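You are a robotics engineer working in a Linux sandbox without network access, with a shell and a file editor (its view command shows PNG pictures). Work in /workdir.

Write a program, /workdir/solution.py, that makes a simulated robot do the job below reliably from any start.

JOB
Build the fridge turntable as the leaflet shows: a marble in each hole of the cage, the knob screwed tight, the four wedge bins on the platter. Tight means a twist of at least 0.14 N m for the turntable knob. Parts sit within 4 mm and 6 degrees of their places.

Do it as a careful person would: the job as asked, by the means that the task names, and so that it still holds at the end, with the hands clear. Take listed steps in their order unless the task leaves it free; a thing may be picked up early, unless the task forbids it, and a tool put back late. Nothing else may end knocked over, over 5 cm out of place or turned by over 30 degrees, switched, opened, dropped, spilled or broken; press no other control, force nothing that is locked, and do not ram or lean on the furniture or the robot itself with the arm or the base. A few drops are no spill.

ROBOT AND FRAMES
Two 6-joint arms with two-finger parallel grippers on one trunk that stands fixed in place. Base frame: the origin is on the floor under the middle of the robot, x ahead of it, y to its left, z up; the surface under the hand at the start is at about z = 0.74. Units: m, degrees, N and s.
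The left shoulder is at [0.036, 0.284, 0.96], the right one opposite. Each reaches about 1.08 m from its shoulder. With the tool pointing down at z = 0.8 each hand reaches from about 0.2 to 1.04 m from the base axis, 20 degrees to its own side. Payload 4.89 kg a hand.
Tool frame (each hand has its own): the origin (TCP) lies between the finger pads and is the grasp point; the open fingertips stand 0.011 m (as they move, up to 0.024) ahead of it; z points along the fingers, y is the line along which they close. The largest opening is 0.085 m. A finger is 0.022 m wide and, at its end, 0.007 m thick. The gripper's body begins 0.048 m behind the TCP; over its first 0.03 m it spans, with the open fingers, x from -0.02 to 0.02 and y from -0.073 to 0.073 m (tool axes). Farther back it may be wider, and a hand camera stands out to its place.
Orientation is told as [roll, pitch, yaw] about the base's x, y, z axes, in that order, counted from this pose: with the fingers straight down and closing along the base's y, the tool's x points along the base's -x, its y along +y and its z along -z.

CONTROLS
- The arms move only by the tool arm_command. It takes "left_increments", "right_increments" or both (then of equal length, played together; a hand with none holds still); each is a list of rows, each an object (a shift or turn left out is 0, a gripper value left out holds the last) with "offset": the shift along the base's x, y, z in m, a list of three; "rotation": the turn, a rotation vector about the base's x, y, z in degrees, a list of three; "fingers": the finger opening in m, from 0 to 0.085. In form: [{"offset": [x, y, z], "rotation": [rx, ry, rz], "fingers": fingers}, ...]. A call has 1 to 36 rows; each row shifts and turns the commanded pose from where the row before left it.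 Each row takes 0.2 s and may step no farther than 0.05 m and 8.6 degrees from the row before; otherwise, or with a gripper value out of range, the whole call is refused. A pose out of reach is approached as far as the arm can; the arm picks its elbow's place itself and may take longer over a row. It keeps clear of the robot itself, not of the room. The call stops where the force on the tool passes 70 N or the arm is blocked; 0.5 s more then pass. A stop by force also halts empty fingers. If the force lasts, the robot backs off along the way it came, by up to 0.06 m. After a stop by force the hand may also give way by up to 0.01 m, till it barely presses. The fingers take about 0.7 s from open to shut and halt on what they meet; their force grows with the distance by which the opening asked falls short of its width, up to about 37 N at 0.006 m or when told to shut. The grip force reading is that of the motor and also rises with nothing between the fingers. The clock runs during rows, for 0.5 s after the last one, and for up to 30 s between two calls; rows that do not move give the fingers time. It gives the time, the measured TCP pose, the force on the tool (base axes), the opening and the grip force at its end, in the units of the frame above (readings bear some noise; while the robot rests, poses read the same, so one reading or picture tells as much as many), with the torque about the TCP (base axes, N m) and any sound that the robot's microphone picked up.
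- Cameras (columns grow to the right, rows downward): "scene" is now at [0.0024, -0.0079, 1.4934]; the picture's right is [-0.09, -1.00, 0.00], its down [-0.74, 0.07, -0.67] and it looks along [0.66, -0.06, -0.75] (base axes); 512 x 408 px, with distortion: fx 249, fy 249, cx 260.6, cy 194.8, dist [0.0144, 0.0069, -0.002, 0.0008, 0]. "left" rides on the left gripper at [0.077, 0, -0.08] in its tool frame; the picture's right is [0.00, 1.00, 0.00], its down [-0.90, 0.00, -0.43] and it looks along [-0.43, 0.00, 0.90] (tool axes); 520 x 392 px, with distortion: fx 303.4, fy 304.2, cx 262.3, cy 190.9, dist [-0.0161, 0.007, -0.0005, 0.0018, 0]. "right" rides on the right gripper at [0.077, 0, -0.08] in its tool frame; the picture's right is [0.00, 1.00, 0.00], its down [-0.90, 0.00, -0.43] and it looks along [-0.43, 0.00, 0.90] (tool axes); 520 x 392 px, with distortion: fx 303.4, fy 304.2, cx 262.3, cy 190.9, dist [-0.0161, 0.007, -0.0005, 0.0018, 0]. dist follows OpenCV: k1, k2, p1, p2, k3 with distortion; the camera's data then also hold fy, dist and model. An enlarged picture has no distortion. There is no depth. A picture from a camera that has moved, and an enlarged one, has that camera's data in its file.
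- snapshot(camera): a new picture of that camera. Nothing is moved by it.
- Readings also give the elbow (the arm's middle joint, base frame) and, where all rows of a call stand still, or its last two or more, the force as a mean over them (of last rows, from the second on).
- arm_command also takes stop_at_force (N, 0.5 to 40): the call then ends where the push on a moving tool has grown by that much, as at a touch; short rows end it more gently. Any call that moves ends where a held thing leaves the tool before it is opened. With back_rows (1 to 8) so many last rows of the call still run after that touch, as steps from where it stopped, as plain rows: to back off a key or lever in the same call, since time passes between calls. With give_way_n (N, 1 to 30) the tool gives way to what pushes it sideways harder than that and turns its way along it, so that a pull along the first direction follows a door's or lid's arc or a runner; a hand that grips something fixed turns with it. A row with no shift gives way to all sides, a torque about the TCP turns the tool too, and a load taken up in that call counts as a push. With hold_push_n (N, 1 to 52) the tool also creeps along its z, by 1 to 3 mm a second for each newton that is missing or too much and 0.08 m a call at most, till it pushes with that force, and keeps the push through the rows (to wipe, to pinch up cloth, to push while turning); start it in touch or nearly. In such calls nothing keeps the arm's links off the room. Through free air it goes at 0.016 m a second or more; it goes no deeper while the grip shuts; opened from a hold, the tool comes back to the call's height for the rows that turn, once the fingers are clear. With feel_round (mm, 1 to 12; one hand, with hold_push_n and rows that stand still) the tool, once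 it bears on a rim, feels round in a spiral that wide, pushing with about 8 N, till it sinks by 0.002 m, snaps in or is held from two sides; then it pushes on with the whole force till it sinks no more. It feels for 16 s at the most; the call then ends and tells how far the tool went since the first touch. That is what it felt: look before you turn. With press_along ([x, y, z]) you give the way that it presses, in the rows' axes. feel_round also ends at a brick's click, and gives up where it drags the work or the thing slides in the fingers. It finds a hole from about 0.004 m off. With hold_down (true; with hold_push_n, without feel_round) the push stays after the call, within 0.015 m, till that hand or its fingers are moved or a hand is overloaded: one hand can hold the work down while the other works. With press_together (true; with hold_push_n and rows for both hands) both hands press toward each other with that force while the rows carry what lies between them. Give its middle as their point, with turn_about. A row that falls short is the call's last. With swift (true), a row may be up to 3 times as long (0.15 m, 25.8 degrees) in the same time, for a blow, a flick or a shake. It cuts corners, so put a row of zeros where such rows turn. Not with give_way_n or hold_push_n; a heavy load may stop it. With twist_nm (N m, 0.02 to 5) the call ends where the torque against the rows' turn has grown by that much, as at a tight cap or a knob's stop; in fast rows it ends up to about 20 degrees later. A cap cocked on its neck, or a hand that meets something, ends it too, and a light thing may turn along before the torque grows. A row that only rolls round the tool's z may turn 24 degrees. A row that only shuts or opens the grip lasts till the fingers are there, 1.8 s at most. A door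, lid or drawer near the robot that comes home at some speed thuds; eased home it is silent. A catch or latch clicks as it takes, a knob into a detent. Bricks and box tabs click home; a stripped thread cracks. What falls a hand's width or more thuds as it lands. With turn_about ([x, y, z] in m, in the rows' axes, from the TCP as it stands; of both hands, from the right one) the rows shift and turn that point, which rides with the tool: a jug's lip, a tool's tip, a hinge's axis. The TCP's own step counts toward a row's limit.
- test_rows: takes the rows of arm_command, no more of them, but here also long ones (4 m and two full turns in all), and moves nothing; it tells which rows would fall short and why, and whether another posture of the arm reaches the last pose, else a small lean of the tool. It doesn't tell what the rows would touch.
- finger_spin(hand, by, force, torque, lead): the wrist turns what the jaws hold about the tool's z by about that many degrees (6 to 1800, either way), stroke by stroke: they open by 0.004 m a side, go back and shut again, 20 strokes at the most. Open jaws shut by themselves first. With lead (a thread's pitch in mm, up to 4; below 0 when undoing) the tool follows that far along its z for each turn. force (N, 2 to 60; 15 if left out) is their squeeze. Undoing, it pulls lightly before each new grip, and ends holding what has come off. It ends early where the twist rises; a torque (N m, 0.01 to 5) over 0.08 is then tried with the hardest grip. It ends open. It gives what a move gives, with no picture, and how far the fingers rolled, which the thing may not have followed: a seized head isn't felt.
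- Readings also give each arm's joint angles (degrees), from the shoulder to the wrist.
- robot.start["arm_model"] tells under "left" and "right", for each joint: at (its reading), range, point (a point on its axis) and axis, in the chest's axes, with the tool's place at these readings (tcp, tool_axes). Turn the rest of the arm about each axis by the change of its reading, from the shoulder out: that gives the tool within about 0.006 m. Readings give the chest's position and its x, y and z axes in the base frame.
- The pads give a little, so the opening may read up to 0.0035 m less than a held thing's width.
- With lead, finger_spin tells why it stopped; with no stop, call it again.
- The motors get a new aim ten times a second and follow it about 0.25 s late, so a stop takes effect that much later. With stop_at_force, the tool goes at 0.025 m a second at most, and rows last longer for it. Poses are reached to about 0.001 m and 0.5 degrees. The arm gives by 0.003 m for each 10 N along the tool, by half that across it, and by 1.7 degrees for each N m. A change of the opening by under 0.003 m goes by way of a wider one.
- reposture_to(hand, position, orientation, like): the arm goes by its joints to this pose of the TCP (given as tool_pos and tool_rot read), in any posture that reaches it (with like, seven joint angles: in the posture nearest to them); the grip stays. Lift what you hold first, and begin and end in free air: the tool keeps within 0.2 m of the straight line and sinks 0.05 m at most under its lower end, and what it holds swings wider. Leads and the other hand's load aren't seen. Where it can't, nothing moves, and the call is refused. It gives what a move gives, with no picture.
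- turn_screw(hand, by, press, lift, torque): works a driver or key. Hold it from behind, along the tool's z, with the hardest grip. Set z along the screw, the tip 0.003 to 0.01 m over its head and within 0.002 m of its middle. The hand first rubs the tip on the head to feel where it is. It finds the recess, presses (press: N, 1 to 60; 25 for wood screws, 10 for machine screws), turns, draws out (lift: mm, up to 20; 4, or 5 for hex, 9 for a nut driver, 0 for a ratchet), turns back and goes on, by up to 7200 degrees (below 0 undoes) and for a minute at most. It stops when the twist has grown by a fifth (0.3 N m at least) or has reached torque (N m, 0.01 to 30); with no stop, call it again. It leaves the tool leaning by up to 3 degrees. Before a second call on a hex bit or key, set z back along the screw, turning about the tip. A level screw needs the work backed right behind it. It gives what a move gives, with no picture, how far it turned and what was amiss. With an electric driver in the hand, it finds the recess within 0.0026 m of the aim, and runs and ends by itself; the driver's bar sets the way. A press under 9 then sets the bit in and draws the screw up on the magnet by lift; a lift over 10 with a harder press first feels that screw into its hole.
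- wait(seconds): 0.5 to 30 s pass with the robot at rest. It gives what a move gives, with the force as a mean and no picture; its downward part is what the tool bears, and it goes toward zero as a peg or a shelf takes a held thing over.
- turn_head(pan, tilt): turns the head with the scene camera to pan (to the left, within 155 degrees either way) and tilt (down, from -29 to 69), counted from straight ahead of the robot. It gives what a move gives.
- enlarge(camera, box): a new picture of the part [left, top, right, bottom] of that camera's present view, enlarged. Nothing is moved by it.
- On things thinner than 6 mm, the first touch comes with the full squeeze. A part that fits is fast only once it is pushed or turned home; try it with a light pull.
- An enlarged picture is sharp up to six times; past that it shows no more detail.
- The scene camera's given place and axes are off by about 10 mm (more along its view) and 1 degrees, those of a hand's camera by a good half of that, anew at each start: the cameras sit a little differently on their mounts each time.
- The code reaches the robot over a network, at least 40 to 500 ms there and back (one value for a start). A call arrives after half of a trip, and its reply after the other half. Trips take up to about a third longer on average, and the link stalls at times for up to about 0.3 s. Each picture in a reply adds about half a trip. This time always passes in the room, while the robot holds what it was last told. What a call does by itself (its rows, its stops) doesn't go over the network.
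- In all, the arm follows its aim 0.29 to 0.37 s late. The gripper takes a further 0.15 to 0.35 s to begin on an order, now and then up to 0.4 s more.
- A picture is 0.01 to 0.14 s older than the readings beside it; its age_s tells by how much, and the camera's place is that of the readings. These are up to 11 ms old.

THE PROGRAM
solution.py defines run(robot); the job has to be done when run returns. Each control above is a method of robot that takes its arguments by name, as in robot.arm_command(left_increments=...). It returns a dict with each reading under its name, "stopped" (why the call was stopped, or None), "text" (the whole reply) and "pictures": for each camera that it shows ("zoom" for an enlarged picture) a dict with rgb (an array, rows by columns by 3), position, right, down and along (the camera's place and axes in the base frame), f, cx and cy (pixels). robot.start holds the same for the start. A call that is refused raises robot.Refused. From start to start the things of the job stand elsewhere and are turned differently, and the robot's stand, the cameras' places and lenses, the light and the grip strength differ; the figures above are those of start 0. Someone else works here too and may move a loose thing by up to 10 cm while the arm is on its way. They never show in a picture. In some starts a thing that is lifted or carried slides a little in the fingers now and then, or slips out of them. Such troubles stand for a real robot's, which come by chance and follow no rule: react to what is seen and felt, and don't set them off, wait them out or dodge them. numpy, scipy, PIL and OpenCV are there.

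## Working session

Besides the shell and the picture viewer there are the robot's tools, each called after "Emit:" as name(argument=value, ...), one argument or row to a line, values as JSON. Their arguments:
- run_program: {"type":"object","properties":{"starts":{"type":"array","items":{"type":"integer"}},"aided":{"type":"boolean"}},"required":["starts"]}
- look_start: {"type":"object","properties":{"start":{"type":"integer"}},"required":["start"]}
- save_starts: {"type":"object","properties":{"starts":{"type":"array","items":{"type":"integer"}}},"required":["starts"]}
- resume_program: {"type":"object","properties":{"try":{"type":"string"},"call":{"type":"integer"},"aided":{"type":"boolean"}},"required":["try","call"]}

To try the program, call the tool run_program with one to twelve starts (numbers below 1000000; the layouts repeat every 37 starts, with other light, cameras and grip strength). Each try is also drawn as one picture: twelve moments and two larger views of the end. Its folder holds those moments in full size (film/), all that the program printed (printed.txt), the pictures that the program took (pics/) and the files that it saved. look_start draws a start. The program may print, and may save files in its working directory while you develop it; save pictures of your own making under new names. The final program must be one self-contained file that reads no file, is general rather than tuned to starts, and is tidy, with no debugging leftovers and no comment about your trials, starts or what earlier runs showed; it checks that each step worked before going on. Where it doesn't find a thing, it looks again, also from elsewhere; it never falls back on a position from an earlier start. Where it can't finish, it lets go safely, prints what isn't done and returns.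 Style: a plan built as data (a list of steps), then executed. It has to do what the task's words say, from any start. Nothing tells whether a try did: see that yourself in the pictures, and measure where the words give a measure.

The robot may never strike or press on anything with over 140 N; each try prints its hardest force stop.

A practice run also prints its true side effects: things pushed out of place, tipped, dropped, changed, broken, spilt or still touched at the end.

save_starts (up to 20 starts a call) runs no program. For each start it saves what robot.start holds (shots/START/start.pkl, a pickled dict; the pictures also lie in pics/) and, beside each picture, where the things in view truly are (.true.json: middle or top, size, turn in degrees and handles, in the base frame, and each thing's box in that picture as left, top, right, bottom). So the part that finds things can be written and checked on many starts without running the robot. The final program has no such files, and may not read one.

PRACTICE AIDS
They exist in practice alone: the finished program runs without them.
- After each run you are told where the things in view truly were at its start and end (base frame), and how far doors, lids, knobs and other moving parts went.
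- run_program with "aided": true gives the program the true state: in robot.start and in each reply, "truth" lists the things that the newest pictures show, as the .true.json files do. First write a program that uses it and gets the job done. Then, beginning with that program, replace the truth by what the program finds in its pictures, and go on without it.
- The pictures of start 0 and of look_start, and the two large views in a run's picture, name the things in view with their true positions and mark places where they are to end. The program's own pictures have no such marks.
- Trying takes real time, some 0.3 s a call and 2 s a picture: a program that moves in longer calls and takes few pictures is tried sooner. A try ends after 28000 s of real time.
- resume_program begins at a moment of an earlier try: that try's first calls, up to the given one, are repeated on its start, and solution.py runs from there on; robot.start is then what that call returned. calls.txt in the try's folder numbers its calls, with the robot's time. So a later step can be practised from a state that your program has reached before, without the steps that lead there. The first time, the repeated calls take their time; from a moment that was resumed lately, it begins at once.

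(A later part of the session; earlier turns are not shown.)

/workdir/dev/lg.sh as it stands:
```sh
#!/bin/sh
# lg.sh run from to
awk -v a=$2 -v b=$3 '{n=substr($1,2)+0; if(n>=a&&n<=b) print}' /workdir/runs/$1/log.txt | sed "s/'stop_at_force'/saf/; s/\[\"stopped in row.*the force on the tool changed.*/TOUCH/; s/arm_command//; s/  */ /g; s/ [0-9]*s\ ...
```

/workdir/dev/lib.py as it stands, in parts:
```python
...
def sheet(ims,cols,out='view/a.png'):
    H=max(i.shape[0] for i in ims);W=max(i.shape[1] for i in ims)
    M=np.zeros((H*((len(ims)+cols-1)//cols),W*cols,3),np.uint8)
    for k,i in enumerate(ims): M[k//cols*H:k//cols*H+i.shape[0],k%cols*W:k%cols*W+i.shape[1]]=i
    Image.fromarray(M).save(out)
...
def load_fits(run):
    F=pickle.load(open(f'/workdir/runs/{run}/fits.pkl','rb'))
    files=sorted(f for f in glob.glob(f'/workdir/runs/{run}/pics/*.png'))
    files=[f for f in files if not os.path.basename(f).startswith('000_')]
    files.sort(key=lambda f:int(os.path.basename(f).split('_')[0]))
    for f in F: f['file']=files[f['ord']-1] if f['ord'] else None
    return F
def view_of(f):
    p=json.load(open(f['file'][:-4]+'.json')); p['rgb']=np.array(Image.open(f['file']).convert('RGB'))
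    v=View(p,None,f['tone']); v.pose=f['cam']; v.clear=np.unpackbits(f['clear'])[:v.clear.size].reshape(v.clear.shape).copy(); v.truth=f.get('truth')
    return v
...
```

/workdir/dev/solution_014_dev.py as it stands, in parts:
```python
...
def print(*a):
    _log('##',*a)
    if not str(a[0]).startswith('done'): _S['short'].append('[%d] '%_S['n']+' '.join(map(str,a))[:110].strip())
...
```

Emit:
run_program(
  starts=[0,1,2,3,4,5,6,7,8,9,10,11],
  aided=true,
)

```text
start 0: the program ran to its end; ended at 739 s after 507 calls; force stops 0; side effects: tt marble7 on the floor; picture: runs/015_start0/film.png
truly, at the start (base frame, m): turntable base middle [0.727, -0.074, 0.792], turned -90.0 degrees; marble cage middle [0.676, -0.291, 0.749], turned -95.0 degrees; marble middle [1.023, 0.205, 0.75], turned -157.0 degrees; marble middle [0.804, -0.262, 0.75], turned 46.0 degrees; marble middle [0.558, -0.118, 0.75], turned 40.0 degrees; marble middle [0.815, -0.215, 0.75], turned -147.0 degrees; marble middle [0.876, -0.268, 0.75], turned -19.0 degrees; marble middle [0.818, -0.33, 0.75], turned -11.0 degrees; marble middle [0.873, -0.055, 0.759], turned -13.0 degrees; turntable platter middle [0.692, 0.177, 0.765], turned 108.0 degrees; spacer middle [0.929, -0.276, 0.746], turned -154.0 degrees; wedge bin middle [0.475, -0.395, 0.767], turned 114.0 degrees; wedge bin middle [0.825, -0.471, 0.767], turned -159.0 degrees; wedge bin middle [0.979, 0.096, 0.767], turned -95.0 degrees; wedge bin middle [0.935, 0.286, 0.767], turned -87.0 degrees; turntable knob middle [0.956, -0.349, 0.755], turned 17.0 degrees
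truly, at the end (base frame, m): turntable base middle [0.727, -0.074, 0.792], turned -90.0 degrees; marble cage middle [0.726, -0.074, 0.759], turned -89.0 degrees; marble middle [0.766, -0.115, 0.76], turned -165.0 degrees; turntable platter middle [0.692, 0.177, 0.765], turned 108.0 degrees; spacer middle [0.929, -0.276, 0.746], turned -154.0 degrees; wedge bin middle [0.475, -0.395, 0.767], turned 114.0 degrees; wedge bin middle [0.825, -0.472, 0.767], turned -159.0 degrees; wedge bin middle [0.979, 0.096, 0.767], turned -95.0 degrees; wedge bin middle [0.935, 0.286, 0.767], turned -87.0 degrees; turntable knob middle [0.956, -0.349, 0.755], turned 17.0 degrees
[111] setback: the marble slipped out of the right hand | [168] setback: the right hand cannot get at the marble | [231] setback: the marble slipped out of the right hand | [339] setback: the right hand cannot get at the marble | [376] setback: the right hand cannot get at the marble | [413] setback: the right hand cannot get at the marble | [450] setback: the right hand cannot get at the marble | [487] setback: the right hand cannot get at the marble | [507] Not done: marble 6 in the cage; marble 7 in the cage; marble 8 in the cage; room for the platter; platter on t | pics 226 cpu 107

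start 1: the program ran to its end; ended at 1250 s after 724 calls; force stops 0; side effects: none; picture: runs/015_start1/film.png
truly, at the start (base frame, m): turntable base middle [0.703, -0.021, 0.792], turned -100.0 degrees; marble cage middle [0.651, -0.261, 0.749], turned 107.0 degrees; marble middle [0.891, 0.082, 0.75], turned -165.0 degrees; marble middle [0.872, 0.128, 0.75], turned 49.0 degrees; marble middle [0.909, -0.265, 0.75], turned 87.0 degrees; marble middle [0.918, -0.348, 0.75], turned 113.0 degrees; marble middle [0.908, -0.17, 0.75], turned 69.0 degrees; marble middle [0.979, -0.059, 0.75], turned -56.0 degrees; marble middle [0.808, -0.355, 0.75], turned -149.0 degrees; marble middle [0.876, -0.343, 0.75], turned 118.0 degrees; turntable platter middle [0.617, 0.252, 0.765], turned 26.0 degrees; spacer middle [0.8, -0.237, 0.746], turned 142.0 degrees; wedge bin middle [0.697, -0.464, 0.767], turned -94.0 degrees; wedge bin middle [0.956, -0.449, 0.767], turned -36.0 degrees; wedge bin middle [0.852, 0.216, 0.767], turned -85.0 degrees; wedge bin middle [0.992, 0.215, 0.767], turned -75.0 degrees
truly, at the end (base frame, m): turntable base middle [0.703, -0.021, 0.792], turned -100.0 degrees; marble cage middle [0.703, -0.021, 0.759], turned 105.0 degrees; turntable platter middle [0.617, 0.252, 0.765], turned 26.0 degrees; spacer middle [0.8, -0.237, 0.746], turned 142.0 degrees; wedge bin middle [0.697, -0.464, 0.767], turned -94.0 degrees; wedge bin middle [0.956, -0.449, 0.767], turned -36.0 degrees; wedge bin middle [0.853, 0.218, 0.767], turned -85.0 degrees; wedge bin middle [0.992, 0.215, 0.767], turned -75.0 degrees; turntable knob middle [0.851, -0.171, 0.755], turned 101.0 degrees
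[109] setback: the marble slipped out of the right hand | [174] setback: the marble slipped out of the right hand | [238] setback: the marble slipped out of the right hand | [335] setback: the marble slipped out of the left hand | [432] setback: no loose marble is to be seen | [500] setback: no loose marble is to be seen | [568] setback: no loose marble is to be seen | [636] setback: no loose marble is to be seen | [704] setback: no loose marble is to be seen | [724] Not done: marble 8 in the cage; room for the platter; platter on the marbles; spacer on the post; knob on the | pics 281 cpu 143

start 2: the program ran to its end; ended at 1525 s after 803 calls; force stops 0; side effects: none; picture: runs/015_start2/film.png
truly, at the start (base frame, m): turntable base middle [0.735, -0.1, 0.792], turned -90.0 degrees; marble cage middle [0.62, -0.315, 0.749], turned 2.0 degrees; marble middle [0.825, -0.284, 0.75], turned 107.0 degrees; marble middle [0.979, -0.074, 0.75], turned 106.0 degrees; marble middle [0.737, -0.269, 0.75], turned -9.0 degrees; marble middle [0.574, -0.174, 0.75], turned 175.0 degrees; marble middle [0.883, -0.222, 0.75], turned 113.0 degrees; marble middle [0.904, 0.224, 0.75], turned 147.0 degrees; marble middle [0.927, -0.283, 0.75], turned 157.0 degrees; marble middle [0.971, -0.174, 0.75], turned 58.0 degrees; turntable platter middle [0.703, 0.149, 0.765], turned 15.0 degrees; spacer middle [0.976, -0.341, 0.746], turned -149.0 degrees; wedge bin middle [0.66, -0.535, 0.767], turned 109.0 degrees; wedge bin middle [0.906, -0.509, 0.767], turned 172.0 degrees; wedge bin middle [0.925, 0.079, 0.767], turned -90.0 degrees; wedge bin middle [0.838, 0.362, 0.767], turned -168.0 degrees
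truly, at the end (base frame, m): turntable platter middle [0.735, -0.099, 0.795], turned -1.0 degrees; wedge bin middle [0.79, -0.155, 0.801], turned -90.0 degrees; wedge bin middle [0.647, -0.241, 0.778], turned -171.0 degrees; wedge bin middle [0.678, -0.151, 0.801], turned 179.0 degrees; wedge bin middle [0.791, -0.046, 0.801], turned -1.0 degrees; turntable knob middle [0.735, -0.1, 0.848], turned 88.0 degrees
[114] setback: the marble slipped out of the right hand | [160] setback: the marble slipped out of the right hand | [225] setback: the marble slipped out of the right hand | [316] setback: the marble slipped out of the left hand | [334] setback: the platter slipped out of the left hand | [393] setback: the spacer slipped out of the right hand | [510] setback: the bin slipped out of the right hand | [534] setback: the bin does not lie as expected | [585] setback: the bin does not lie as expected | [609] setback: the bin does not lie as expected | [636] setback: the bin does not lie as expected | [687] setback: the bin does not lie as expected | [711] setback: the bin does not lie as expected | [735] setback: the bin does not lie as expected | [759] setback: the bin does not lie as expected | [783] setback: the bin does not lie as expected | [803] Not done: bin 4 on the platter | pics 300 cpu 199

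start 3: the program ran to its end; ended at 1266 s after 732 calls; force stops 0; side effects: tt marble6 on the floor; tt marble7 on the floor; picture: runs/015_start3/film.png
truly, at the start (base frame, m): turntable base middle [0.545, -0.063, 0.792], turned 155.0 degrees; marble cage middle [0.654, -0.308, 0.749], turned -82.0 degrees; marble middle [0.823, -0.232, 0.75], turned 41.0 degrees; marble middle [0.832, -0.282, 0.75], turned -153.0 degrees; marble middle [0.768, -0.317, 0.75], turned -142.0 degrees; marble middle [0.819, 0.051, 0.75], turned 133.0 degrees; marble middle [0.733, -0.13, 0.75], turned -172.0 degrees; marble middle [0.845, -0.352, 0.75], turned -48.0 degrees; turntable platter middle [0.623, 0.224, 0.765], turned 102.0 degrees; spacer middle [0.911, -0.272, 0.746], turned -86.0 degrees; wedge bin middle [0.635, -0.476, 0.767], turned -116.0 degrees; wedge bin middle [0.82, -0.52, 0.767], turned 12.0 degrees; wedge bin middle [0.954, 0.076, 0.767], turned 20.0 degrees; wedge bin middle [0.911, 0.29, 0.767], turned -164.0 degrees; turntable knob middle [0.872, -0.209, 0.755], turned -93.0 degrees
truly, at the end (base frame, m): turntable base middle [0.545, -0.063, 0.792], turned 155.0 degrees; marble cage middle [0.545, -0.063, 0.759], turned -60.0 degrees; marble middle [0.515, -0.012, 0.76], turned -18.0 degrees; marble middle [0.531, -0.118, 0.76], turned -104.0 degrees; marble middle [0.495, -0.092, 0.76], turned -112.0 degrees; marble middle [0.597, -0.034, 0.76], turned 7.0 degrees; marble middle [0.488, -0.048, 0.76], turned -43.0 degrees; marble middle [0.574, -0.113, 0.76], turned -28.0 degrees; marble middle [0.123, 0.613, 0.01], turned -98.0 degrees; turntable platter middle [0.623, 0.224, 0.765], turned 102.0 degrees;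 spacer middle [0.911, -0.272, 0.746], turned -86.0 degrees; wedge bin middle [0.635, -0.476, 0.767], turned -116.0 degrees; wedge bin middle [0.82, -0.52, 0.767], turned 12.0 degrees; wedge bin middle [0.954, 0.076, 0.767], turned 20.0 degrees; wedge bin middle [0.911, 0.29, 0.767], turned -164.0 degrees; turntable knob middle [0.872, -0.209, 0.755], turned -93.0 degrees
[85] setback: the marble slipped out of the right hand | [147] setback: the marble slipped out of the right hand | [264] setback: the marble slipped out of the right hand | [327] setback: the marble slipped out of the right hand | [440] setback: no loose marble is to be seen | [508] setback: no loose marble is to be seen | [576] setback: no loose marble is to be seen | [644] setback: no loose marble is to be seen | [712] setback: no loose marble is to be seen | [732] Not done: marble 7 in the cage; marble 8 in the cage; room for the platter; platter on the marbles; spacer on | pics 291 cpu 148

start 4: the program ran to its end; ended at 474 s after 297 calls; force stops 0; side effects: none; picture: runs/015_start4/film.png
truly, at the start (base frame, m): turntable base middle [0.645, 0.032, 0.792], turned -93.0 degrees; marble cage middle [0.614, -0.163, 0.749], turned -94.0 degrees; marble middle [0.802, -0.055, 0.75], turned 89.0 degrees; marble middle [0.776, 0.266, 0.75], turned -180.0 degrees; marble middle [0.5, -0.062, 0.75], turned -80.0 degrees; marble middle [0.826, 0.166, 0.75], turned 134.0 degrees; marble middle [0.841, -0.106, 0.75], turned -93.0 degrees; marble middle [0.81, -0.226, 0.75], turned 159.0 degrees; marble middle [0.522, 0.102, 0.75], turned -155.0 degrees; marble middle [0.803, -0.106, 0.75], turned -99.0 degrees; turntable platter middle [0.505, 0.35, 0.765], turned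 77.0 degrees; spacer middle [0.876, 0.012, 0.746], turned 103.0 degrees; wedge bin middle [0.629, -0.369, 0.767], turned 0.0 degrees; wedge bin middle [0.867, -0.327, 0.767], turned 84.0 degrees; wedge bin middle [0.903, 0.28, 0.767], turned -129.0 degrees; wedge bin middle [0.937, 0.446, 0.767], turned 30.0 degrees
truly, at the end (base frame, m): turntable base middle [0.645, 0.032, 0.792], turned -93.0 degrees; marble cage middle [0.639, -0.052, 0.764], turned -90.0 degrees; marble middle [0.802, -0.055, 0.75], turned 89.0 degrees; marble middle [0.776, 0.266, 0.75], turned -180.0 degrees; marble middle [0.5, -0.062, 0.75], turned -80.0 degrees; marble middle [0.826, 0.166, 0.75], turned 134.0 degrees; marble middle [0.81, -0.226, 0.75], turned 159.0 degrees; marble middle [0.522, 0.102, 0.75], turned -155.0 degrees; marble middle [0.803, -0.106, 0.75], turned -99.0 degrees; turntable platter middle [0.505, 0.35, 0.765], turned 77.0 degrees; spacer middle [0.876, 0.012, 0.746], turned 103.0 degrees; wedge bin middle [0.629, -0.369, 0.767], turned 0.0 degrees; wedge bin middle [0.867, -0.327, 0.767], turned 84.0 degrees; wedge bin middle [0.903, 0.28, 0.767], turned -129.0 degrees; wedge bin middle [0.937, 0.446, 0.767], turned 30.0 degrees; turntable knob middle [0.461, -0.232, 0.755], turned -92.0 degrees
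[57] setback: the cage slipped out of the right hand | [112] setback: the cage is no longer where it was seen | [167] setback: the cage is no longer where it was seen | [222] setback: the cage is no longer where it was seen | [277] setback: the cage is no longer where it was seen | [297] Not done: cage on the post; marble 1 in the cage; marble 2 in the cage; marble 3 in the cage; marble 4 in the | pics 143 cpu 65

start 5: the program ran to its end; ended at 1160 s after 693 calls; force stops 0; side effects: none; picture: runs/015_start5/film.png
truly, at the start (base frame, m): turntable base middle [0.585, 0.1, 0.792], turned -90.0 degrees; marble cage middle [0.546, -0.102, 0.749], turned -105.0 degrees; marble middle [0.825, 0.112, 0.75], turned 103.0 degrees; marble middle [0.698, -0.008, 0.75], turned -99.0 degrees; marble middle [0.768, -0.091, 0.75], turned 9.0 degrees; marble middle [0.83, 0.238, 0.75], turned -177.0 degrees; marble middle [0.831, 0.043, 0.75], turned 70.0 degrees; marble middle [0.746, -0.131, 0.75], turned 105.0 degrees; marble middle [0.775, -0.018, 0.75], turned -27.0 degrees; marble middle [0.789, 0.165, 0.759], turned 91.0 degrees; turntable platter middle [0.518, 0.41, 0.765], turned -133.0 degrees; spacer middle [0.755, -0.33, 0.746], turned -96.0 degrees; wedge bin middle [0.408, -0.28, 0.767], turned 76.0 degrees; wedge bin middle [0.733, -0.229, 0.767], turned -157.0 degrees; wedge bin middle [0.791, 0.332, 0.767], turned -118.0 degrees; wedge bin middle [0.792, 0.574, 0.767], turned 2.0 degrees
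truly, at the end (base frame, m): turntable base middle [0.585, 0.1, 0.792], turned -90.0 degrees; marble cage middle [0.583, 0.044, 0.764], turned -91.0 degrees; marble middle [0.83, 0.238, 0.75], turned -177.0 degrees; marble middle [0.789, 0.165, 0.759], turned 91.0 degrees; turntable platter middle [0.518, 0.41, 0.765], turned -133.0 degrees; spacer middle [0.755, -0.33, 0.746], turned -96.0 degrees; wedge bin middle [0.408, -0.28, 0.767], turned 76.0 degrees; wedge bin middle [0.733, -0.229, 0.767], turned -157.0 degrees; wedge bin middle [0.791, 0.332, 0.767], turned -118.0 degrees; wedge bin middle [0.792, 0.574, 0.767], turned 2.0 degrees; turntable knob middle [0.686, -0.066, 0.755], turned 100.0 degrees; chilli jar middle [0.553, -0.891, 0.779], turned -113.0 degrees
[57] setback: the cage slipped out of the right hand | [125] setback: no loose cage is to be seen | [174] setback: no loose cage is to be seen | [223] setback: no loose cage is to be seen | [279] setback: no loose cage is to be seen | [328] setback: no loose cage is to be seen | [377] setback: no loose cage is to be seen | [433] setback: no loose cage is to be seen | [482] setback: no loose cage is to be seen | [531] setback: no loose cage is to be seen | [587] setback: no loose cage is to be seen | [636] setback: no loose cage is to be seen | [685] setback: no loose cage is to be seen | [693] Not done: cage on the post; marble 1 in the cage; marble 2 in the cage; marble 3 in the cage; marble 4 in the | pics 295 cpu 126

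start 6: the program ran to its end; ended at 1070 s after 693 calls; force stops 0; side effects: none; picture: runs/015_start6/film.png
truly, at the start (base frame, m): turntable base middle [0.556, -0.002, 0.792], turned -83.0 degrees; marble cage middle [0.616, -0.191, 0.749], turned -91.0 degrees; marble middle [0.86, 0.095, 0.75], turned 73.0 degrees; marble middle [0.774, -0.106, 0.75], turned -179.0 degrees; marble middle [0.726, 0.084, 0.759], turned -121.0 degrees; marble middle [0.688, 0.026, 0.75], turned 22.0 degrees; marble middle [0.789, -0.014, 0.759], turned -166.0 degrees; marble middle [0.731, -0.079, 0.75], turned -140.0 degrees; marble middle [0.819, -0.108, 0.75], turned -115.0 degrees; marble middle [0.832, -0.211, 0.75], turned 23.0 degrees; turntable platter middle [0.547, 0.267, 0.765], turned -163.0 degrees; spacer middle [0.78, -0.159, 0.746], turned 77.0 degrees; wedge bin middle [0.48, -0.367, 0.767], turned -59.0 degrees; wedge bin middle [0.666, -0.346, 0.767], turned -103.0 degrees; wedge bin middle [0.833, 0.226, 0.767], turned 157.0 degrees; wedge bin middle [0.779, 0.379, 0.767], turned -112.0 degrees
truly, at the end (base frame, m): turntable base middle [0.556, -0.002, 0.792], turned -83.0 degrees; marble cage middle [0.57, -0.054, 0.764], turned -80.0 degrees; turntable platter middle [0.547, 0.267, 0.765], turned -163.0 degrees; spacer middle [0.78, -0.159, 0.746], turned 77.0 degrees; wedge bin middle [0.48, -0.367, 0.767], turned -59.0 degrees; wedge bin middle [0.666, -0.346, 0.767], turned -103.0 degrees; wedge bin middle [0.833, 0.226, 0.767], turned 157.0 degrees; wedge bin middle [0.779, 0.379, 0.767], turned -112.0 degrees; turntable knob middle [0.837, -0.302, 0.755], turned 12.0 degrees
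[57] setback: the cage slipped out of the right hand | [125] setback: no loose cage is to be seen | [174] setback: no loose cage is to be seen | [223] setback: no loose cage is to be seen | [279] setback: no loose cage is to be seen | [328] setback: no loose cage is to be seen | [377] setback: no loose cage is to be seen | [433] setback: no loose cage is to be seen | [482] setback: no loose cage is to be seen | [531] setback: no loose cage is to be seen | [587] setback: no loose cage is to be seen | [636] setback: no loose cage is to be seen | [685] setback: no loose cage is to be seen | [693] Not done: cage on the post; marble 1 in the cage; marble 2 in the cage; marble 3 in the cage; marble 4 in the | pics 295 cpu 125

start 7: the program ran to its end; ended at 1004 s after 498 calls; force stops 0; side effects: none; picture: runs/015_start7/film.png
truly, at the start (base frame, m): turntable base middle [0.613, 0.01, 0.792], turned 5.0 degrees; marble cage middle [0.697, -0.291, 0.749], turned -173.0 degrees; marble middle [0.904, 0.057, 0.75], turned -2.0 degrees; marble middle [0.722, 0.012, 0.75], turned -86.0 degrees; marble middle [0.928, -0.356, 0.75], turned 155.0 degrees; marble middle [0.95, -0.004, 0.75], turned 29.0 degrees; marble middle [0.812, -0.185, 0.75], turned -142.0 degrees; marble middle [0.926, -0.264, 0.75], turned -74.0 degrees; marble middle [0.831, -0.245, 0.75], turned -19.0 degrees; marble middle [0.859, -0.35, 0.75], turned 61.0 degrees; turntable platter middle [0.573, 0.277, 0.765], turned -27.0 degrees; spacer middle [0.726, -0.149, 0.746], turned -174.0 degrees; wedge bin middle [0.556, -0.502, 0.767], turned 33.0 degrees; wedge bin middle [0.738, -0.48, 0.767], turned -152.0 degrees; wedge bin middle [0.879, 0.172, 0.767], turned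 -127.0 degrees; wedge bin middle [0.902, 0.414, 0.767], turned 17.0 degrees
truly, at the end (base frame, m): turntable base middle [0.532, 0.036, 0.792], turned 7.0 degrees; marble cage middle [0.532, 0.036, 0.759], turned -135.0 degrees; marble middle [0.572, -0.006, 0.76], turned -42.0 degrees; marble middle [0.532, -0.021, 0.76], turned -97.0 degrees; marble middle [0.491, 0.077, 0.76], turned -95.0 degrees; marble middle [0.474, 0.037, 0.76], turned -27.0 degrees; marble middle [0.492, -0.004, 0.76], turned 106.0 degrees; turntable platter middle [0.591, 0.147, 0.783], turned -64.0 degrees; spacer middle [0.726, -0.149, 0.746], turned -174.0 degrees; wedge bin middle [0.556, -0.502, 0.767], turned 33.0 degrees; wedge bin middle [0.738, -0.48, 0.767], turned -152.0 degrees; wedge bin middle [0.879, 0.172, 0.767], turned -127.0 degrees; wedge bin middle [0.902, 0.414, 0.767], turned 17.0 degrees; turntable knob middle [0.89, -0.178, 0.755], turned -118.0 degrees
[57] setback: the cage slipped out of the right hand | [116] setback: the marble slipped out of the right hand | [382] setback: the platter slipped out of the left hand | [406] setback: the platter does not lie as expected | [430] setback: the platter does not lie as expected | [454] setback: the platter does not lie as expected | [478] setback: the platter does not lie as expected | [498] Not done: platter on the marbles; spacer on the post; knob on the thread; knob screwed tight; bin 1 on the pla | pics 189 cpu 111

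start 8: the program ran to its end; ended at 1249 s after 675 calls; force stops 0; side effects: none; picture: runs/015_start8/film.png
truly, at the start (base frame, m): turntable base middle [0.65, 0.011, 0.792], turned -89.0 degrees; marble cage middle [0.596, -0.223, 0.749], turned -76.0 degrees; marble middle [0.87, -0.289, 0.75], turned -77.0 degrees; marble middle [0.526, -0.039, 0.75], turned 84.0 degrees; marble middle [0.77, -0.187, 0.75], turned -88.0 degrees; marble middle [0.878, 0.143, 0.75], turned -140.0 degrees; marble middle [0.858, -0.011, 0.75], turned 11.0 degrees; marble middle [0.866, -0.236, 0.75], turned 71.0 degrees; marble middle [0.707, -0.105, 0.75], turned -172.0 degrees; marble middle [0.794, -0.192, 0.75], turned -52.0 degrees; turntable platter middle [0.575, 0.264, 0.765], turned 89.0 degrees; spacer middle [0.872, -0.134, 0.746], turned -90.0 degrees; wedge bin middle [0.508, -0.412, 0.767], turned 136.0 degrees; wedge bin middle [0.703, -0.417, 0.767], turned 80.0 degrees; wedge bin middle [0.775, 0.239, 0.767], turned -120.0 degrees; wedge bin middle [0.967, 0.364, 0.767], turned 59.0 degrees
truly, at the end (base frame, m): turntable platter middle [0.65, 0.012, 0.795], turned 60.0 degrees; spacer middle [0.67, -0.016, 0.784], turned -94.0 degrees; wedge bin middle [0.508, -0.412, 0.767], turned 136.0 degrees; wedge bin middle [0.703, -0.417, 0.767], turned 80.0 degrees; wedge bin middle [0.775, 0.239, 0.767], turned -120.0 degrees; wedge bin middle [0.967, 0.364, 0.767], turned 59.0 degrees; turntable knob middle [0.741, -0.192, 0.755], turned 90.0 degrees
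[222] setback: the marble slipped out of the right hand | [383] setback: the spacer slipped out of the right hand | [451] setback: no loose spacer is to be seen | [519] setback: no loose spacer is to be seen | [587] setback: no loose spacer is to be seen | [655] setback: no loose spacer is to be seen | [675] Not done: spacer on the post; knob on the thread; knob screwed tight; bin 1 on the platter; bin 2 on the platt | pics 247 cpu 111

start 9: the program ran to its end; ended at 243 s after 176 calls; force stops 0; side effects: none; picture: runs/015_start9/film.png
truly, at the start (base frame, m): turntable base middle [0.636, -0.016, 0.792], turned -93.0 degrees; marble cage middle [0.615, -0.268, 0.749], turned -76.0 degrees; marble middle [0.757, 0.062, 0.75], turned -145.0 degrees; marble middle [0.921, 0.091, 0.75], turned -92.0 degrees; marble middle [0.811, -0.258, 0.75], turned -152.0 degrees; marble middle [0.827, -0.178, 0.75], turned -180.0 degrees; marble middle [0.801, -0.057, 0.759], turned -95.0 degrees; marble middle [0.71, -0.14, 0.75], turned 128.0 degrees; marble middle [0.818, -0.218, 0.75], turned 77.0 degrees; marble middle [0.592, -0.139, 0.75], turned 10.0 degrees; turntable platter middle [0.605, 0.327, 0.765], turned 149.0 degrees; spacer middle [0.764, -0.182, 0.746], turned -105.0 degrees; wedge bin middle [0.433, -0.43, 0.767], turned 177.0 degrees; wedge bin middle [0.769, -0.445, 0.767], turned -9.0 degrees; wedge bin middle [0.931, 0.188, 0.767], turned 28.0 degrees; wedge bin middle [1.012, 0.334, 0.767], turned -12.0 degrees
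truly, at the end (base frame, m): turntable base middle [0.636, -0.016, 0.792], turned -93.0 degrees; marble cage middle [0.593, -0.173, 0.762], turned -78.0 degrees; marble middle [0.757, 0.062, 0.75], turned -145.0 degrees; marble middle [0.921, 0.091, 0.75], turned -92.0 degrees; marble middle [0.811, -0.258, 0.75], turned -152.0 degrees; marble middle [0.827, -0.178, 0.75], turned -180.0 degrees; marble middle [0.801, -0.057, 0.759], turned -95.0 degrees; turntable platter middle [0.605, 0.327, 0.765], turned 149.0 degrees; spacer middle [0.764, -0.182, 0.746], turned -105.0 degrees; wedge bin middle [0.433, -0.43, 0.767], turned 177.0 degrees; wedge bin middle [0.769, -0.445, 0.767], turned -9.0 degrees; wedge bin middle [0.931, 0.188, 0.767], turned 28.0 degrees; wedge bin middle [1.012, 0.334, 0.767], turned -12.0 degrees; turntable knob middle [0.749, -0.257, 0.755], turned -86.0 degrees
[50] setback: the cage does not lie as expected | [84] setback: the cage slipped out of the right hand | [108] setback: the cage does not lie as expected | [132] setback: the cage does not lie as expected | [156] setback: the cage does not lie as expected | [176] Not done: cage on the post; marble 1 in the cage; marble 2 in the cage; marble 3 in the cage; marble 4 in the | pics 92 cpu 49

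start 10: the program ran to its end; ended at 1349 s after 699 calls; force stops 0; side effects: none; picture: runs/015_start10/film.png
truly, at the start (base frame, m): turntable base middle [0.64, 0.015, 0.792], turned -90.0 degrees; marble cage middle [0.666, -0.174, 0.749], turned -80.0 degrees; marble middle [0.518, 0.127, 0.75], turned 25.0 degrees; marble middle [0.874, -0.024, 0.75], turned -146.0 degrees; marble middle [0.795, -0.182, 0.75], turned 146.0 degrees; marble middle [0.772, 0.077, 0.759], turned -104.0 degrees; marble middle [0.565, 0.141, 0.75], turned 162.0 degrees; marble middle [0.872, 0.026, 0.75], turned 2.0 degrees; marble middle [0.806, 0.176, 0.75], turned -69.0 degrees; marble middle [0.79, -0.105, 0.75], turned 142.0 degrees; turntable platter middle [0.569, 0.328, 0.765], turned 42.0 degrees; spacer middle [0.411, -0.14, 0.746], turned 55.0 degrees; wedge bin middle [0.596, -0.396, 0.767], turned -97.0 degrees; wedge bin middle [0.803, -0.365, 0.767], turned -80.0 degrees; wedge bin middle [0.904, 0.21, 0.767], turned -85.0 degrees; wedge bin middle [0.823, 0.41, 0.767], turned 179.0 degrees
truly, at the end (base frame, m): turntable base middle [0.64, 0.015, 0.792], turned -90.0 degrees; marble cage middle [0.64, 0.014, 0.759], turned -59.0 degrees; marble middle [0.626, 0.071, 0.767], turned -65.0 degrees; marble middle [0.626, -0.041, 0.76], turned -139.0 degrees; marble middle [0.589, -0.014, 0.76], turned 164.0 degrees; marble middle [0.584, 0.029, 0.76], turned -114.0 degrees; marble middle [0.608, 0.065, 0.76], turned -67.0 degrees; marble middle [0.669, -0.035, 0.76], turned -170.0 degrees; turntable platter middle [0.569, 0.328, 0.765], turned 42.0 degrees; spacer middle [0.411, -0.14, 0.746], turned 55.0 degrees; wedge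 bin middle [0.596, -0.396, 0.767], turned -97.0 degrees; wedge bin middle [0.803, -0.365, 0.767], turned -80.0 degrees; wedge bin middle [0.904, 0.21, 0.767], turned -85.0 degrees; wedge bin middle [0.823, 0.41, 0.767], turned 179.0 degrees; turntable knob middle [0.867, -0.192, 0.755], turned 108.0 degrees
[216] setback: the marble slipped out of the left hand | [282] setback: the marble slipped out of the left hand | [407] setback: no loose marble is to be seen | [475] setback: no loose marble is to be seen | [543] setback: no loose marble is to be seen | [611] setback: no loose marble is to be seen | [679] setback: no loose marble is to be seen | [699] Not done: marble 8 in the cage; room for the platter; platter on the marbles; spacer on the post; knob on the | pics 268 cpu 136

start 11: the program ran to its end; ended at 1263 s after 750 calls; force stops 0; side effects: none; picture: runs/015_start11/film.png
truly, at the start (base frame, m): turntable base middle [0.635, -0.05, 0.792], turned -90.0 degrees; marble cage middle [0.561, -0.247, 0.749], turned 8.0 degrees; marble middle [0.859, 0.013, 0.75], turned 86.0 degrees; marble middle [0.873, -0.137, 0.75], turned -180.0 degrees; marble middle [0.776, -0.147, 0.759], turned 1.0 degrees; marble middle [0.774, -0.278, 0.75], turned -163.0 degrees; marble middle [0.511, -0.048, 0.75], turned 122.0 degrees; marble middle [0.73, -0.257, 0.75], turned 105.0 degrees; marble middle [0.934, 0.091, 0.75], turned 122.0 degrees; marble middle [0.814, -0.005, 0.759], turned 148.0 degrees; turntable platter middle [0.616, 0.209, 0.765], turned -18.0 degrees; spacer middle [0.859, -0.239, 0.746], turned -141.0 degrees; wedge bin middle [0.422, -0.424, 0.767], turned -37.0 degrees; wedge bin middle [0.61, -0.418, 0.767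], turned 50.0 degrees; wedge bin middle [0.826, 0.151, 0.767], turned -90.0 degrees; wedge bin middle [0.88, 0.303, 0.767], turned 85.0 degrees
truly, at the end (base frame, m): turntable platter middle [0.635, -0.051, 0.795], turned -44.0 degrees; spacer middle [0.635, -0.051, 0.826], turned -139.0 degrees; wedge bin middle [0.422, -0.424, 0.767], turned -37.0 degrees; wedge bin middle [0.61, -0.418, 0.767], turned 50.0 degrees; wedge bin middle [0.826, 0.151, 0.767], turned -90.0 degrees; wedge bin middle [0.88, 0.303, 0.767], turned 85.0 degrees; turntable knob middle [0.661, -0.095, 0.789], turned -136.0 degrees
[83] setback: the marble slipped out of the right hand | [129] setback: the marble slipped out of the right hand | [246] setback: the marble slipped out of the right hand | [401] setback: the spacer slipped out of the right hand | [458] setback: the knob slipped out of the right hand | [526] setback: no loose knob is to be seen | [594] setback: no loose knob is to be seen | [662] setback: no loose knob is to be seen | [730] setback: no loose knob is to be seen | [750] Not done: knob on the thread; knob screwed tight; bin 1 on the platter; bin 2 on the platter; bin 3 on the pla | pics 283 cpu 127
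```

```bash
cd /workdir && cat > dev/drops.py <<'E'
import re,sys,glob,numpy as np
for run in sorted(glob.glob('/workdir/runs/%s_*'%sys.argv[1]),key=lambda r:int(r.split('start')[-1])):
    L=open(run+'/log.txt').read().split('\n'); prev=None
    for i,l in enumerate(L):
        if 'INJECT' in l:
            kind=l.split('INJECT')[1].split()[0]
            head,tail=l.rsplit('] [',1) if '] [' in l else (l,'')
            if kind in('marble','bin'):
                before=[x for x in L[:i] if ' things pic' in x][-1]
                old=np.array([[float(a),float(b)] for a,b in re.findall(kind[:3]+r'\((-?\d+),(-?\d+)\)',before)]).reshape(-1,2)
                T=eval('['+tail) if tail else []
                tail=[(np.round(np.array(c)*1000).astype(int).tolist(),t) for c,t in T if (not len(old) or np.linalg.norm(old-np.array(c[:2])*1000,axis=1).min()>15) and abs(c[2]-(.76 if kind=='marble' else .801))>.0006]
            print(run.split('/')[-1],re.sub(' +',' ',head).replace('## INJECT',''),tail)
E
python3 dev/drops.py 015
```

```text
015_start0 [111 191s]  marble row 12 at [ 766.8 -168.5 833.9] v [-74.9 67.4 0.  [([1061, -425, 750], 95), ([993, -461, 750], 66)]
015_start0 [231 376s]  marble row 16 at [ 691.2 -116.9 883.3] v [-51.5 -17. 0.  [([815, -215, 750], 0), ([213, 196, 10], 87)]
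015_start1 [109 202s]  marble row 24 at [708.4 3.2 879.2] v [-60.2 100.7 0.  [([763, 62, 750], 60)]
015_start1 [174 315s]  marble row 30 at [687.8 35.7 808.7] v [ 0. 0. -13.8 [([684, 9, 767], 151)]
015_start1 [238 432s]  marble row 24 at [674.4 -68.8 809.6] v [ 0. 0. -34.2 [([684, 9, 767], 151)]
015_start1 [335 621s]  marble row 20 at [732.4 29.7 832.9] v [-23.2 -16.6 0.  [([799, -200, 750], 62)]
015_start2 [114 197s]  marble row 20 at [718.5 -43. 881.8] v [-6.6 14.9 0.  []
015_start2 [160 278s]  marble row 9 at [ 796.2 -185.7 834. ] v [-97.7 39.2 0.  [([770, -215, 750], 12)]
015_start2 [225 382s]  marble row 14 at [ 703.1 -151.4 833. ] v [36.3 6.3 0.  []
015_start2 [316 559s]  marble row 23 at [791.9 -86.1 819.8] v [ 0. 0. -43.8 []
015_start2 [334 592s]  platter row 1 at [703.1 148.7 836.6] v [ 0. 0. 95.4 ([0.703, 0.149, 0.765], 0)]
015_start2 [393 712s]  spacer row 7 at [ 951.4 -317.8 848.8] v [-79.8 79.6 12.8 ([0.958, -0.323, 0.746], 0)]
015_start2 [510 1065s]  bin row 22 at [ 681.7 -231.9 893.7] v [-65.8 94.8 -0.1 [([652, -235, 778], 47)]
015_start3 [85 163s]  marble row 24 at [498.1 -92.1 832.2] v [-46. 34.2 0.  [([2, -442, 10], 14)]
015_start3 [147 269s]  marble row 14 at [ 702.9 -172.1 881.9] v [-87.5 74.5 0.  [([684, -155, 750], 85), ([2, -442, 10], 14)]
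015_start3 [264 478s]  marble row 4 at [ 683. -153.4 832.3] v [ 0. 0. 11.3 [([2, -442, 10], 14)]
015_start3 [327 585s]  marble row 16 at [561.9 -8.7 843.6] v [-43. 30.4 0.  [([123, 613, 10], 122), ([2, -442, 10], 14)]
015_start4 [57 102s]  cage row 13 at [640.4 -23.9 891.6] v [ 16.8 107.6 1.4 ([0.639, -0.052, 0.764], 0)]
015_start5 [57 105s]  cage row 14 at [580.5 48.7 889.6] v [ 19.6 100.9 1.1 ([0.583, 0.044, 0.764], 0)]
015_start6 [57 96s]  cage row 13 at [577.3 -56.2 889.8] v [-32.9 104.8 1.  ([0.57, -0.054, 0.764], 0)]
015_start7 [57 116s]  cage row 7 at [ 700.3 -282.2 888.3] v [-11.9 43.2 0.3 ([0.692, -0.276, 0.749], 0)]
015_start7 [116 244s]  marble row 10 at [ 829.9 -277.3 832.5] v [-91.1 72.9 0.  [([811, -261, 750], 79)]
015_start7 [382 813s]  platter row 17 at [535.5 50.6 906. ] v [ -18.4 -109.2 1.  ([0.591, 0.147, 0.783], 10)]
015_start8 [222 432s]  marble row 7 at [549.7 -14.3 833. ] v [47.8 50.5 0.  [([555, -7, 750], 29)]
015_start8 [383 770s]  spacer row 17 at [661.2 5.4 879. ] v [-92.6 60.7 11.  ([0.67, -0.016, 0.784], 21)]
015_start9 [84 132s]  cage row 11 at [ 592.6 -170.4 888.1] v [ 31.4 100.7 1.  ([0.593, -0.173, 0.762], 10)]
015_start10 [216 448s]  marble row 6 at [772.5 77.2 880.8] v [ 0. 0. 12.9 []
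015_start10 [282 572s]  marble row 16 at [633.5 71.8 833.6] v [ 50.6 -24.8 0.  [([632, 71, 767], 2)]
015_start11 [83 154s]  marble row 22 at [584. -80.3 814.4] v [ 0. 0. -43.5 []
015_start11 [129 236s]  marble row 8 at [ 751.1 -136.2 832.7] v [-37.8 15.1 0.  [([693, -185, 750], 69)]
015_start11 [246 433s]  marble row 4 at [814. -6.6 833.8] v [0. 0. 9.6 []
015_start11 [401 733s]  spacer row 6 at [ 852.7 -232.9 856.2] v [-34.4 28.8 4.  ([0.852, -0.226, 0.746], 0)]
015_start11 [458 829s]  knob row 24 at [652.6 -99.1 885.7] v [-18.6 51.9 5.7 ]
```

```bash
cd /workdir && cat dev/events.py | head -30; grep -l "slipped" runs/0{08,09,10,11,12,13,14}*/log.txt; for f in $(grep -l "slipped" runs/0{08,09,10,11,12,13,14}*/log.txt); do echo $f; grep -B3 "slipped" $f | cut -c1-330; done
```

```text
exec(open('/workdir/dev/lib.py').read())
import re
for run in sys.argv[1:]:
    F=load_fits(run); out=[]; seen={}
    for k,f in enumerate(F):
        if f['name'] and f['who'][1]=='check_hold':
            e=true_err(f,f['guess'])
            if e is None: e=(f['guess']-f['pose'])[:3,3]*1000
            if np.abs(e).max()>2.2: out.append('SLIDE #%d %s %s tilt %.1f q %.2f'%(k,f['name'],-e.round(1),tilt_of(f['pose']),f['q']))
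    first=[t for f in F[:19] for t in f.get('truth') or []]
    for k,f in enumerate(F):
        if f['name'] and f['who'][0]=='take':
            c=KINDS[f['name']].corners; m=apply(f['pose'],(c.min(0)+c.max(0))/2)
            d=[apart(apply(p,KINDS[n].middle),m) for n,p in F[0]['things'] if n==f['name']]+[apart(t['centre'],m) for t in first if NAMES.get(t['name'])==f['name']]
            if not d or min(d)>0.02: out.append('NEWPLACE #%d %s %s %.0f'%(k,f['name'],(m*1000).round(),1000*min(d+[9])))
    print(run,' | '.join(out))
runs/012_start7/log.txt
runs/012_start8/log.txt
runs/014_start48/log.txt
runs/014_start7/log.txt
runs/012_start7/log.txt
[52 107s]     arm_command right {'stop_at_force': 4.0} [0.7026, -0.2898, 0.7722] [0.1, 35.1, 6.6] F [0.2, 0.5, 1.0] Tz 0.0 w 0.05 []
[54 111s]   taken w 0.033
[55 114s]     arm_command right {} [0.7021, -0.2877, 0.8865] [0.1, 35.0, 6.7] F [0.3, -0.2, 0.1] Tz -0.01 w 0.0 ['stopped in row 9 (right hand): the held thing left the tool; the commanded pose is now the measured one']
[55 114s] ##   setback: the cage slipped out of the right hand
runs/012_start8/log.txt
[91 172s]     arm_command right {'stop_at_force': 4.0} [0.425, -0.1488, 0.7743] [0.3, 35.1, 20.4] F [0.1, 0.4, 0.2] Tz 0.02 w 0.0504 []
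[93 176s]   taken w 0.034
[94 179s]     arm_command right {} [0.4271, -0.1459, 0.8902] [0.3, 35.0, 20.4] F [0.1, -0.6, 0.1] Tz 0.02 w 0.0001 ['stopped in row 9 (right hand): the held thing left the tool; the commanded pose is now the measured one']
[94 179s] ##   setback: the cage slipped out of the right hand
runs/014_start48/log.txt
[343 650s]     arm_command right {'stop_at_force': 4.0} [0.8589, -0.2405, 0.7644] [-0.1, -0.2, -0.3] F [0.2, -0.1, -0.2] Tz -0.03 w 0.0439 []
[345 654s]   taken w 0.027
[346 658s]     arm_command right {} [0.7618, -0.1589, 0.8668] [-0.1, -0.2, 6.4] F [0.6, -0.9, -1.5] Tz -0.03 w 0.0 ['stopped in row 15 (right hand): the held thing left the tool; the commanded pose is now the measured one']
[346 658s] ##   setback: the spacer slipped out of the right hand
runs/014_start7/log.txt
[462 1168s]     arm_command left {'stop_at_force': 4.0} [0.9155, 0.4372, 0.7923] [-0.1, 0.0, -27.9] F [0.4, 0.1, -1.4] Tz -0.02 w 0.0195 []
[464 1172s]   taken w 0.004
[465 1177s]     arm_command left {} [0.7098, 0.228, 0.859] [-0.2, 0.1, -9.4] F [0.9, 0.6, -1.6] Tz 0.02 w 0.0 ['stopped in row 21 (left hand): the held thing left the tool; the commanded pose is now the measured one']
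[465 1177s] ##   setback: the bin slipped out of the left handgrep: runs/008*/log.txt: No such file or directory
grep: runs/008*/log.txt: No such file or directory
```

```bash
cd /workdir && cp -r src dev/src_015 && cat dev/sub.py && cat > dev/t9.py <<'E'
exec(open('/workdir/dev/lib.py').read())
ims=[]
for run,pick in (('015_start5',None),('015_start7',None),('015_start8',None),('015_start11',None),('015_start2',None),('015_start10',None)):
    F=load_fits(run)
    c=[f for f in F if f['name'] and (f['who'][1] in('follow_turntable',))]
    f=c[-2] if len(c)>1 else c[-1]
    ims.append(view_of(f).rgb.astype(np.uint8))
print(f['truth'][0])
sheet(ims,3)
E
python3 dev/t9.py; dev/lg.sh 015_start9 44 52 220
```

```text
def sub(f,a,b):
    s=open(f).read(); assert s.count(a)==1,(f,a,s.count(a)); open(f,'w').write(s.replace(a,b))
def between(f,a,b,new):
    s=open(f).read(); assert s.count(a)==1,(f,a,s.count(a)); i=s.index(a); j=s.index(b,i+1) if b else len(s); open(f,'w').write(s[:i]+new+s[j:])
{'name': 'turntable base', 'centre': [0.64, 0.015, 0.792], 'size': [0.171, 0.171, 0.103], 'yaw': -90.0, 'tilt': 0, 'foot_top_z': [0.74, 0.843]}
[46] things pic 25 lea(1012,-176) boa(794,-62) pla(606,326) bin(1012,332) bin(768,-446) bin(930,186) bin(436,-430) mar(710,-140) mar(920,88) mar(756,62) cag(614,-268) kno(746,-256) spa(764,-182) mar(818,-218) mar(828,-17
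[47] fit#19 inspect/measure cage q 1.00 at [ 614.5 -267.8 748.9] moved [0.5 0.2 0. ] tilt 0.0 yaw 14.3 col 0.83 ERR [-0.5 0.2 -0.1] tt 0 yawerr 0.3
[47] take right cage [ 614.5 -267.8 743.4] lean 35 posture 0.628 8 open 0.05 gap 30.0
[50] fit#20 take/measure cage q 0.22 at [ 604.2 -261.3 748.9] moved [-10.3 6.5 0. ] tilt 0.0 yaw 15.6 col 0.54 ERR [44.2 -5.3 -0.1] tt 0 yawerr 0.6
[50] ## setback: the cage does not lie as expected
```

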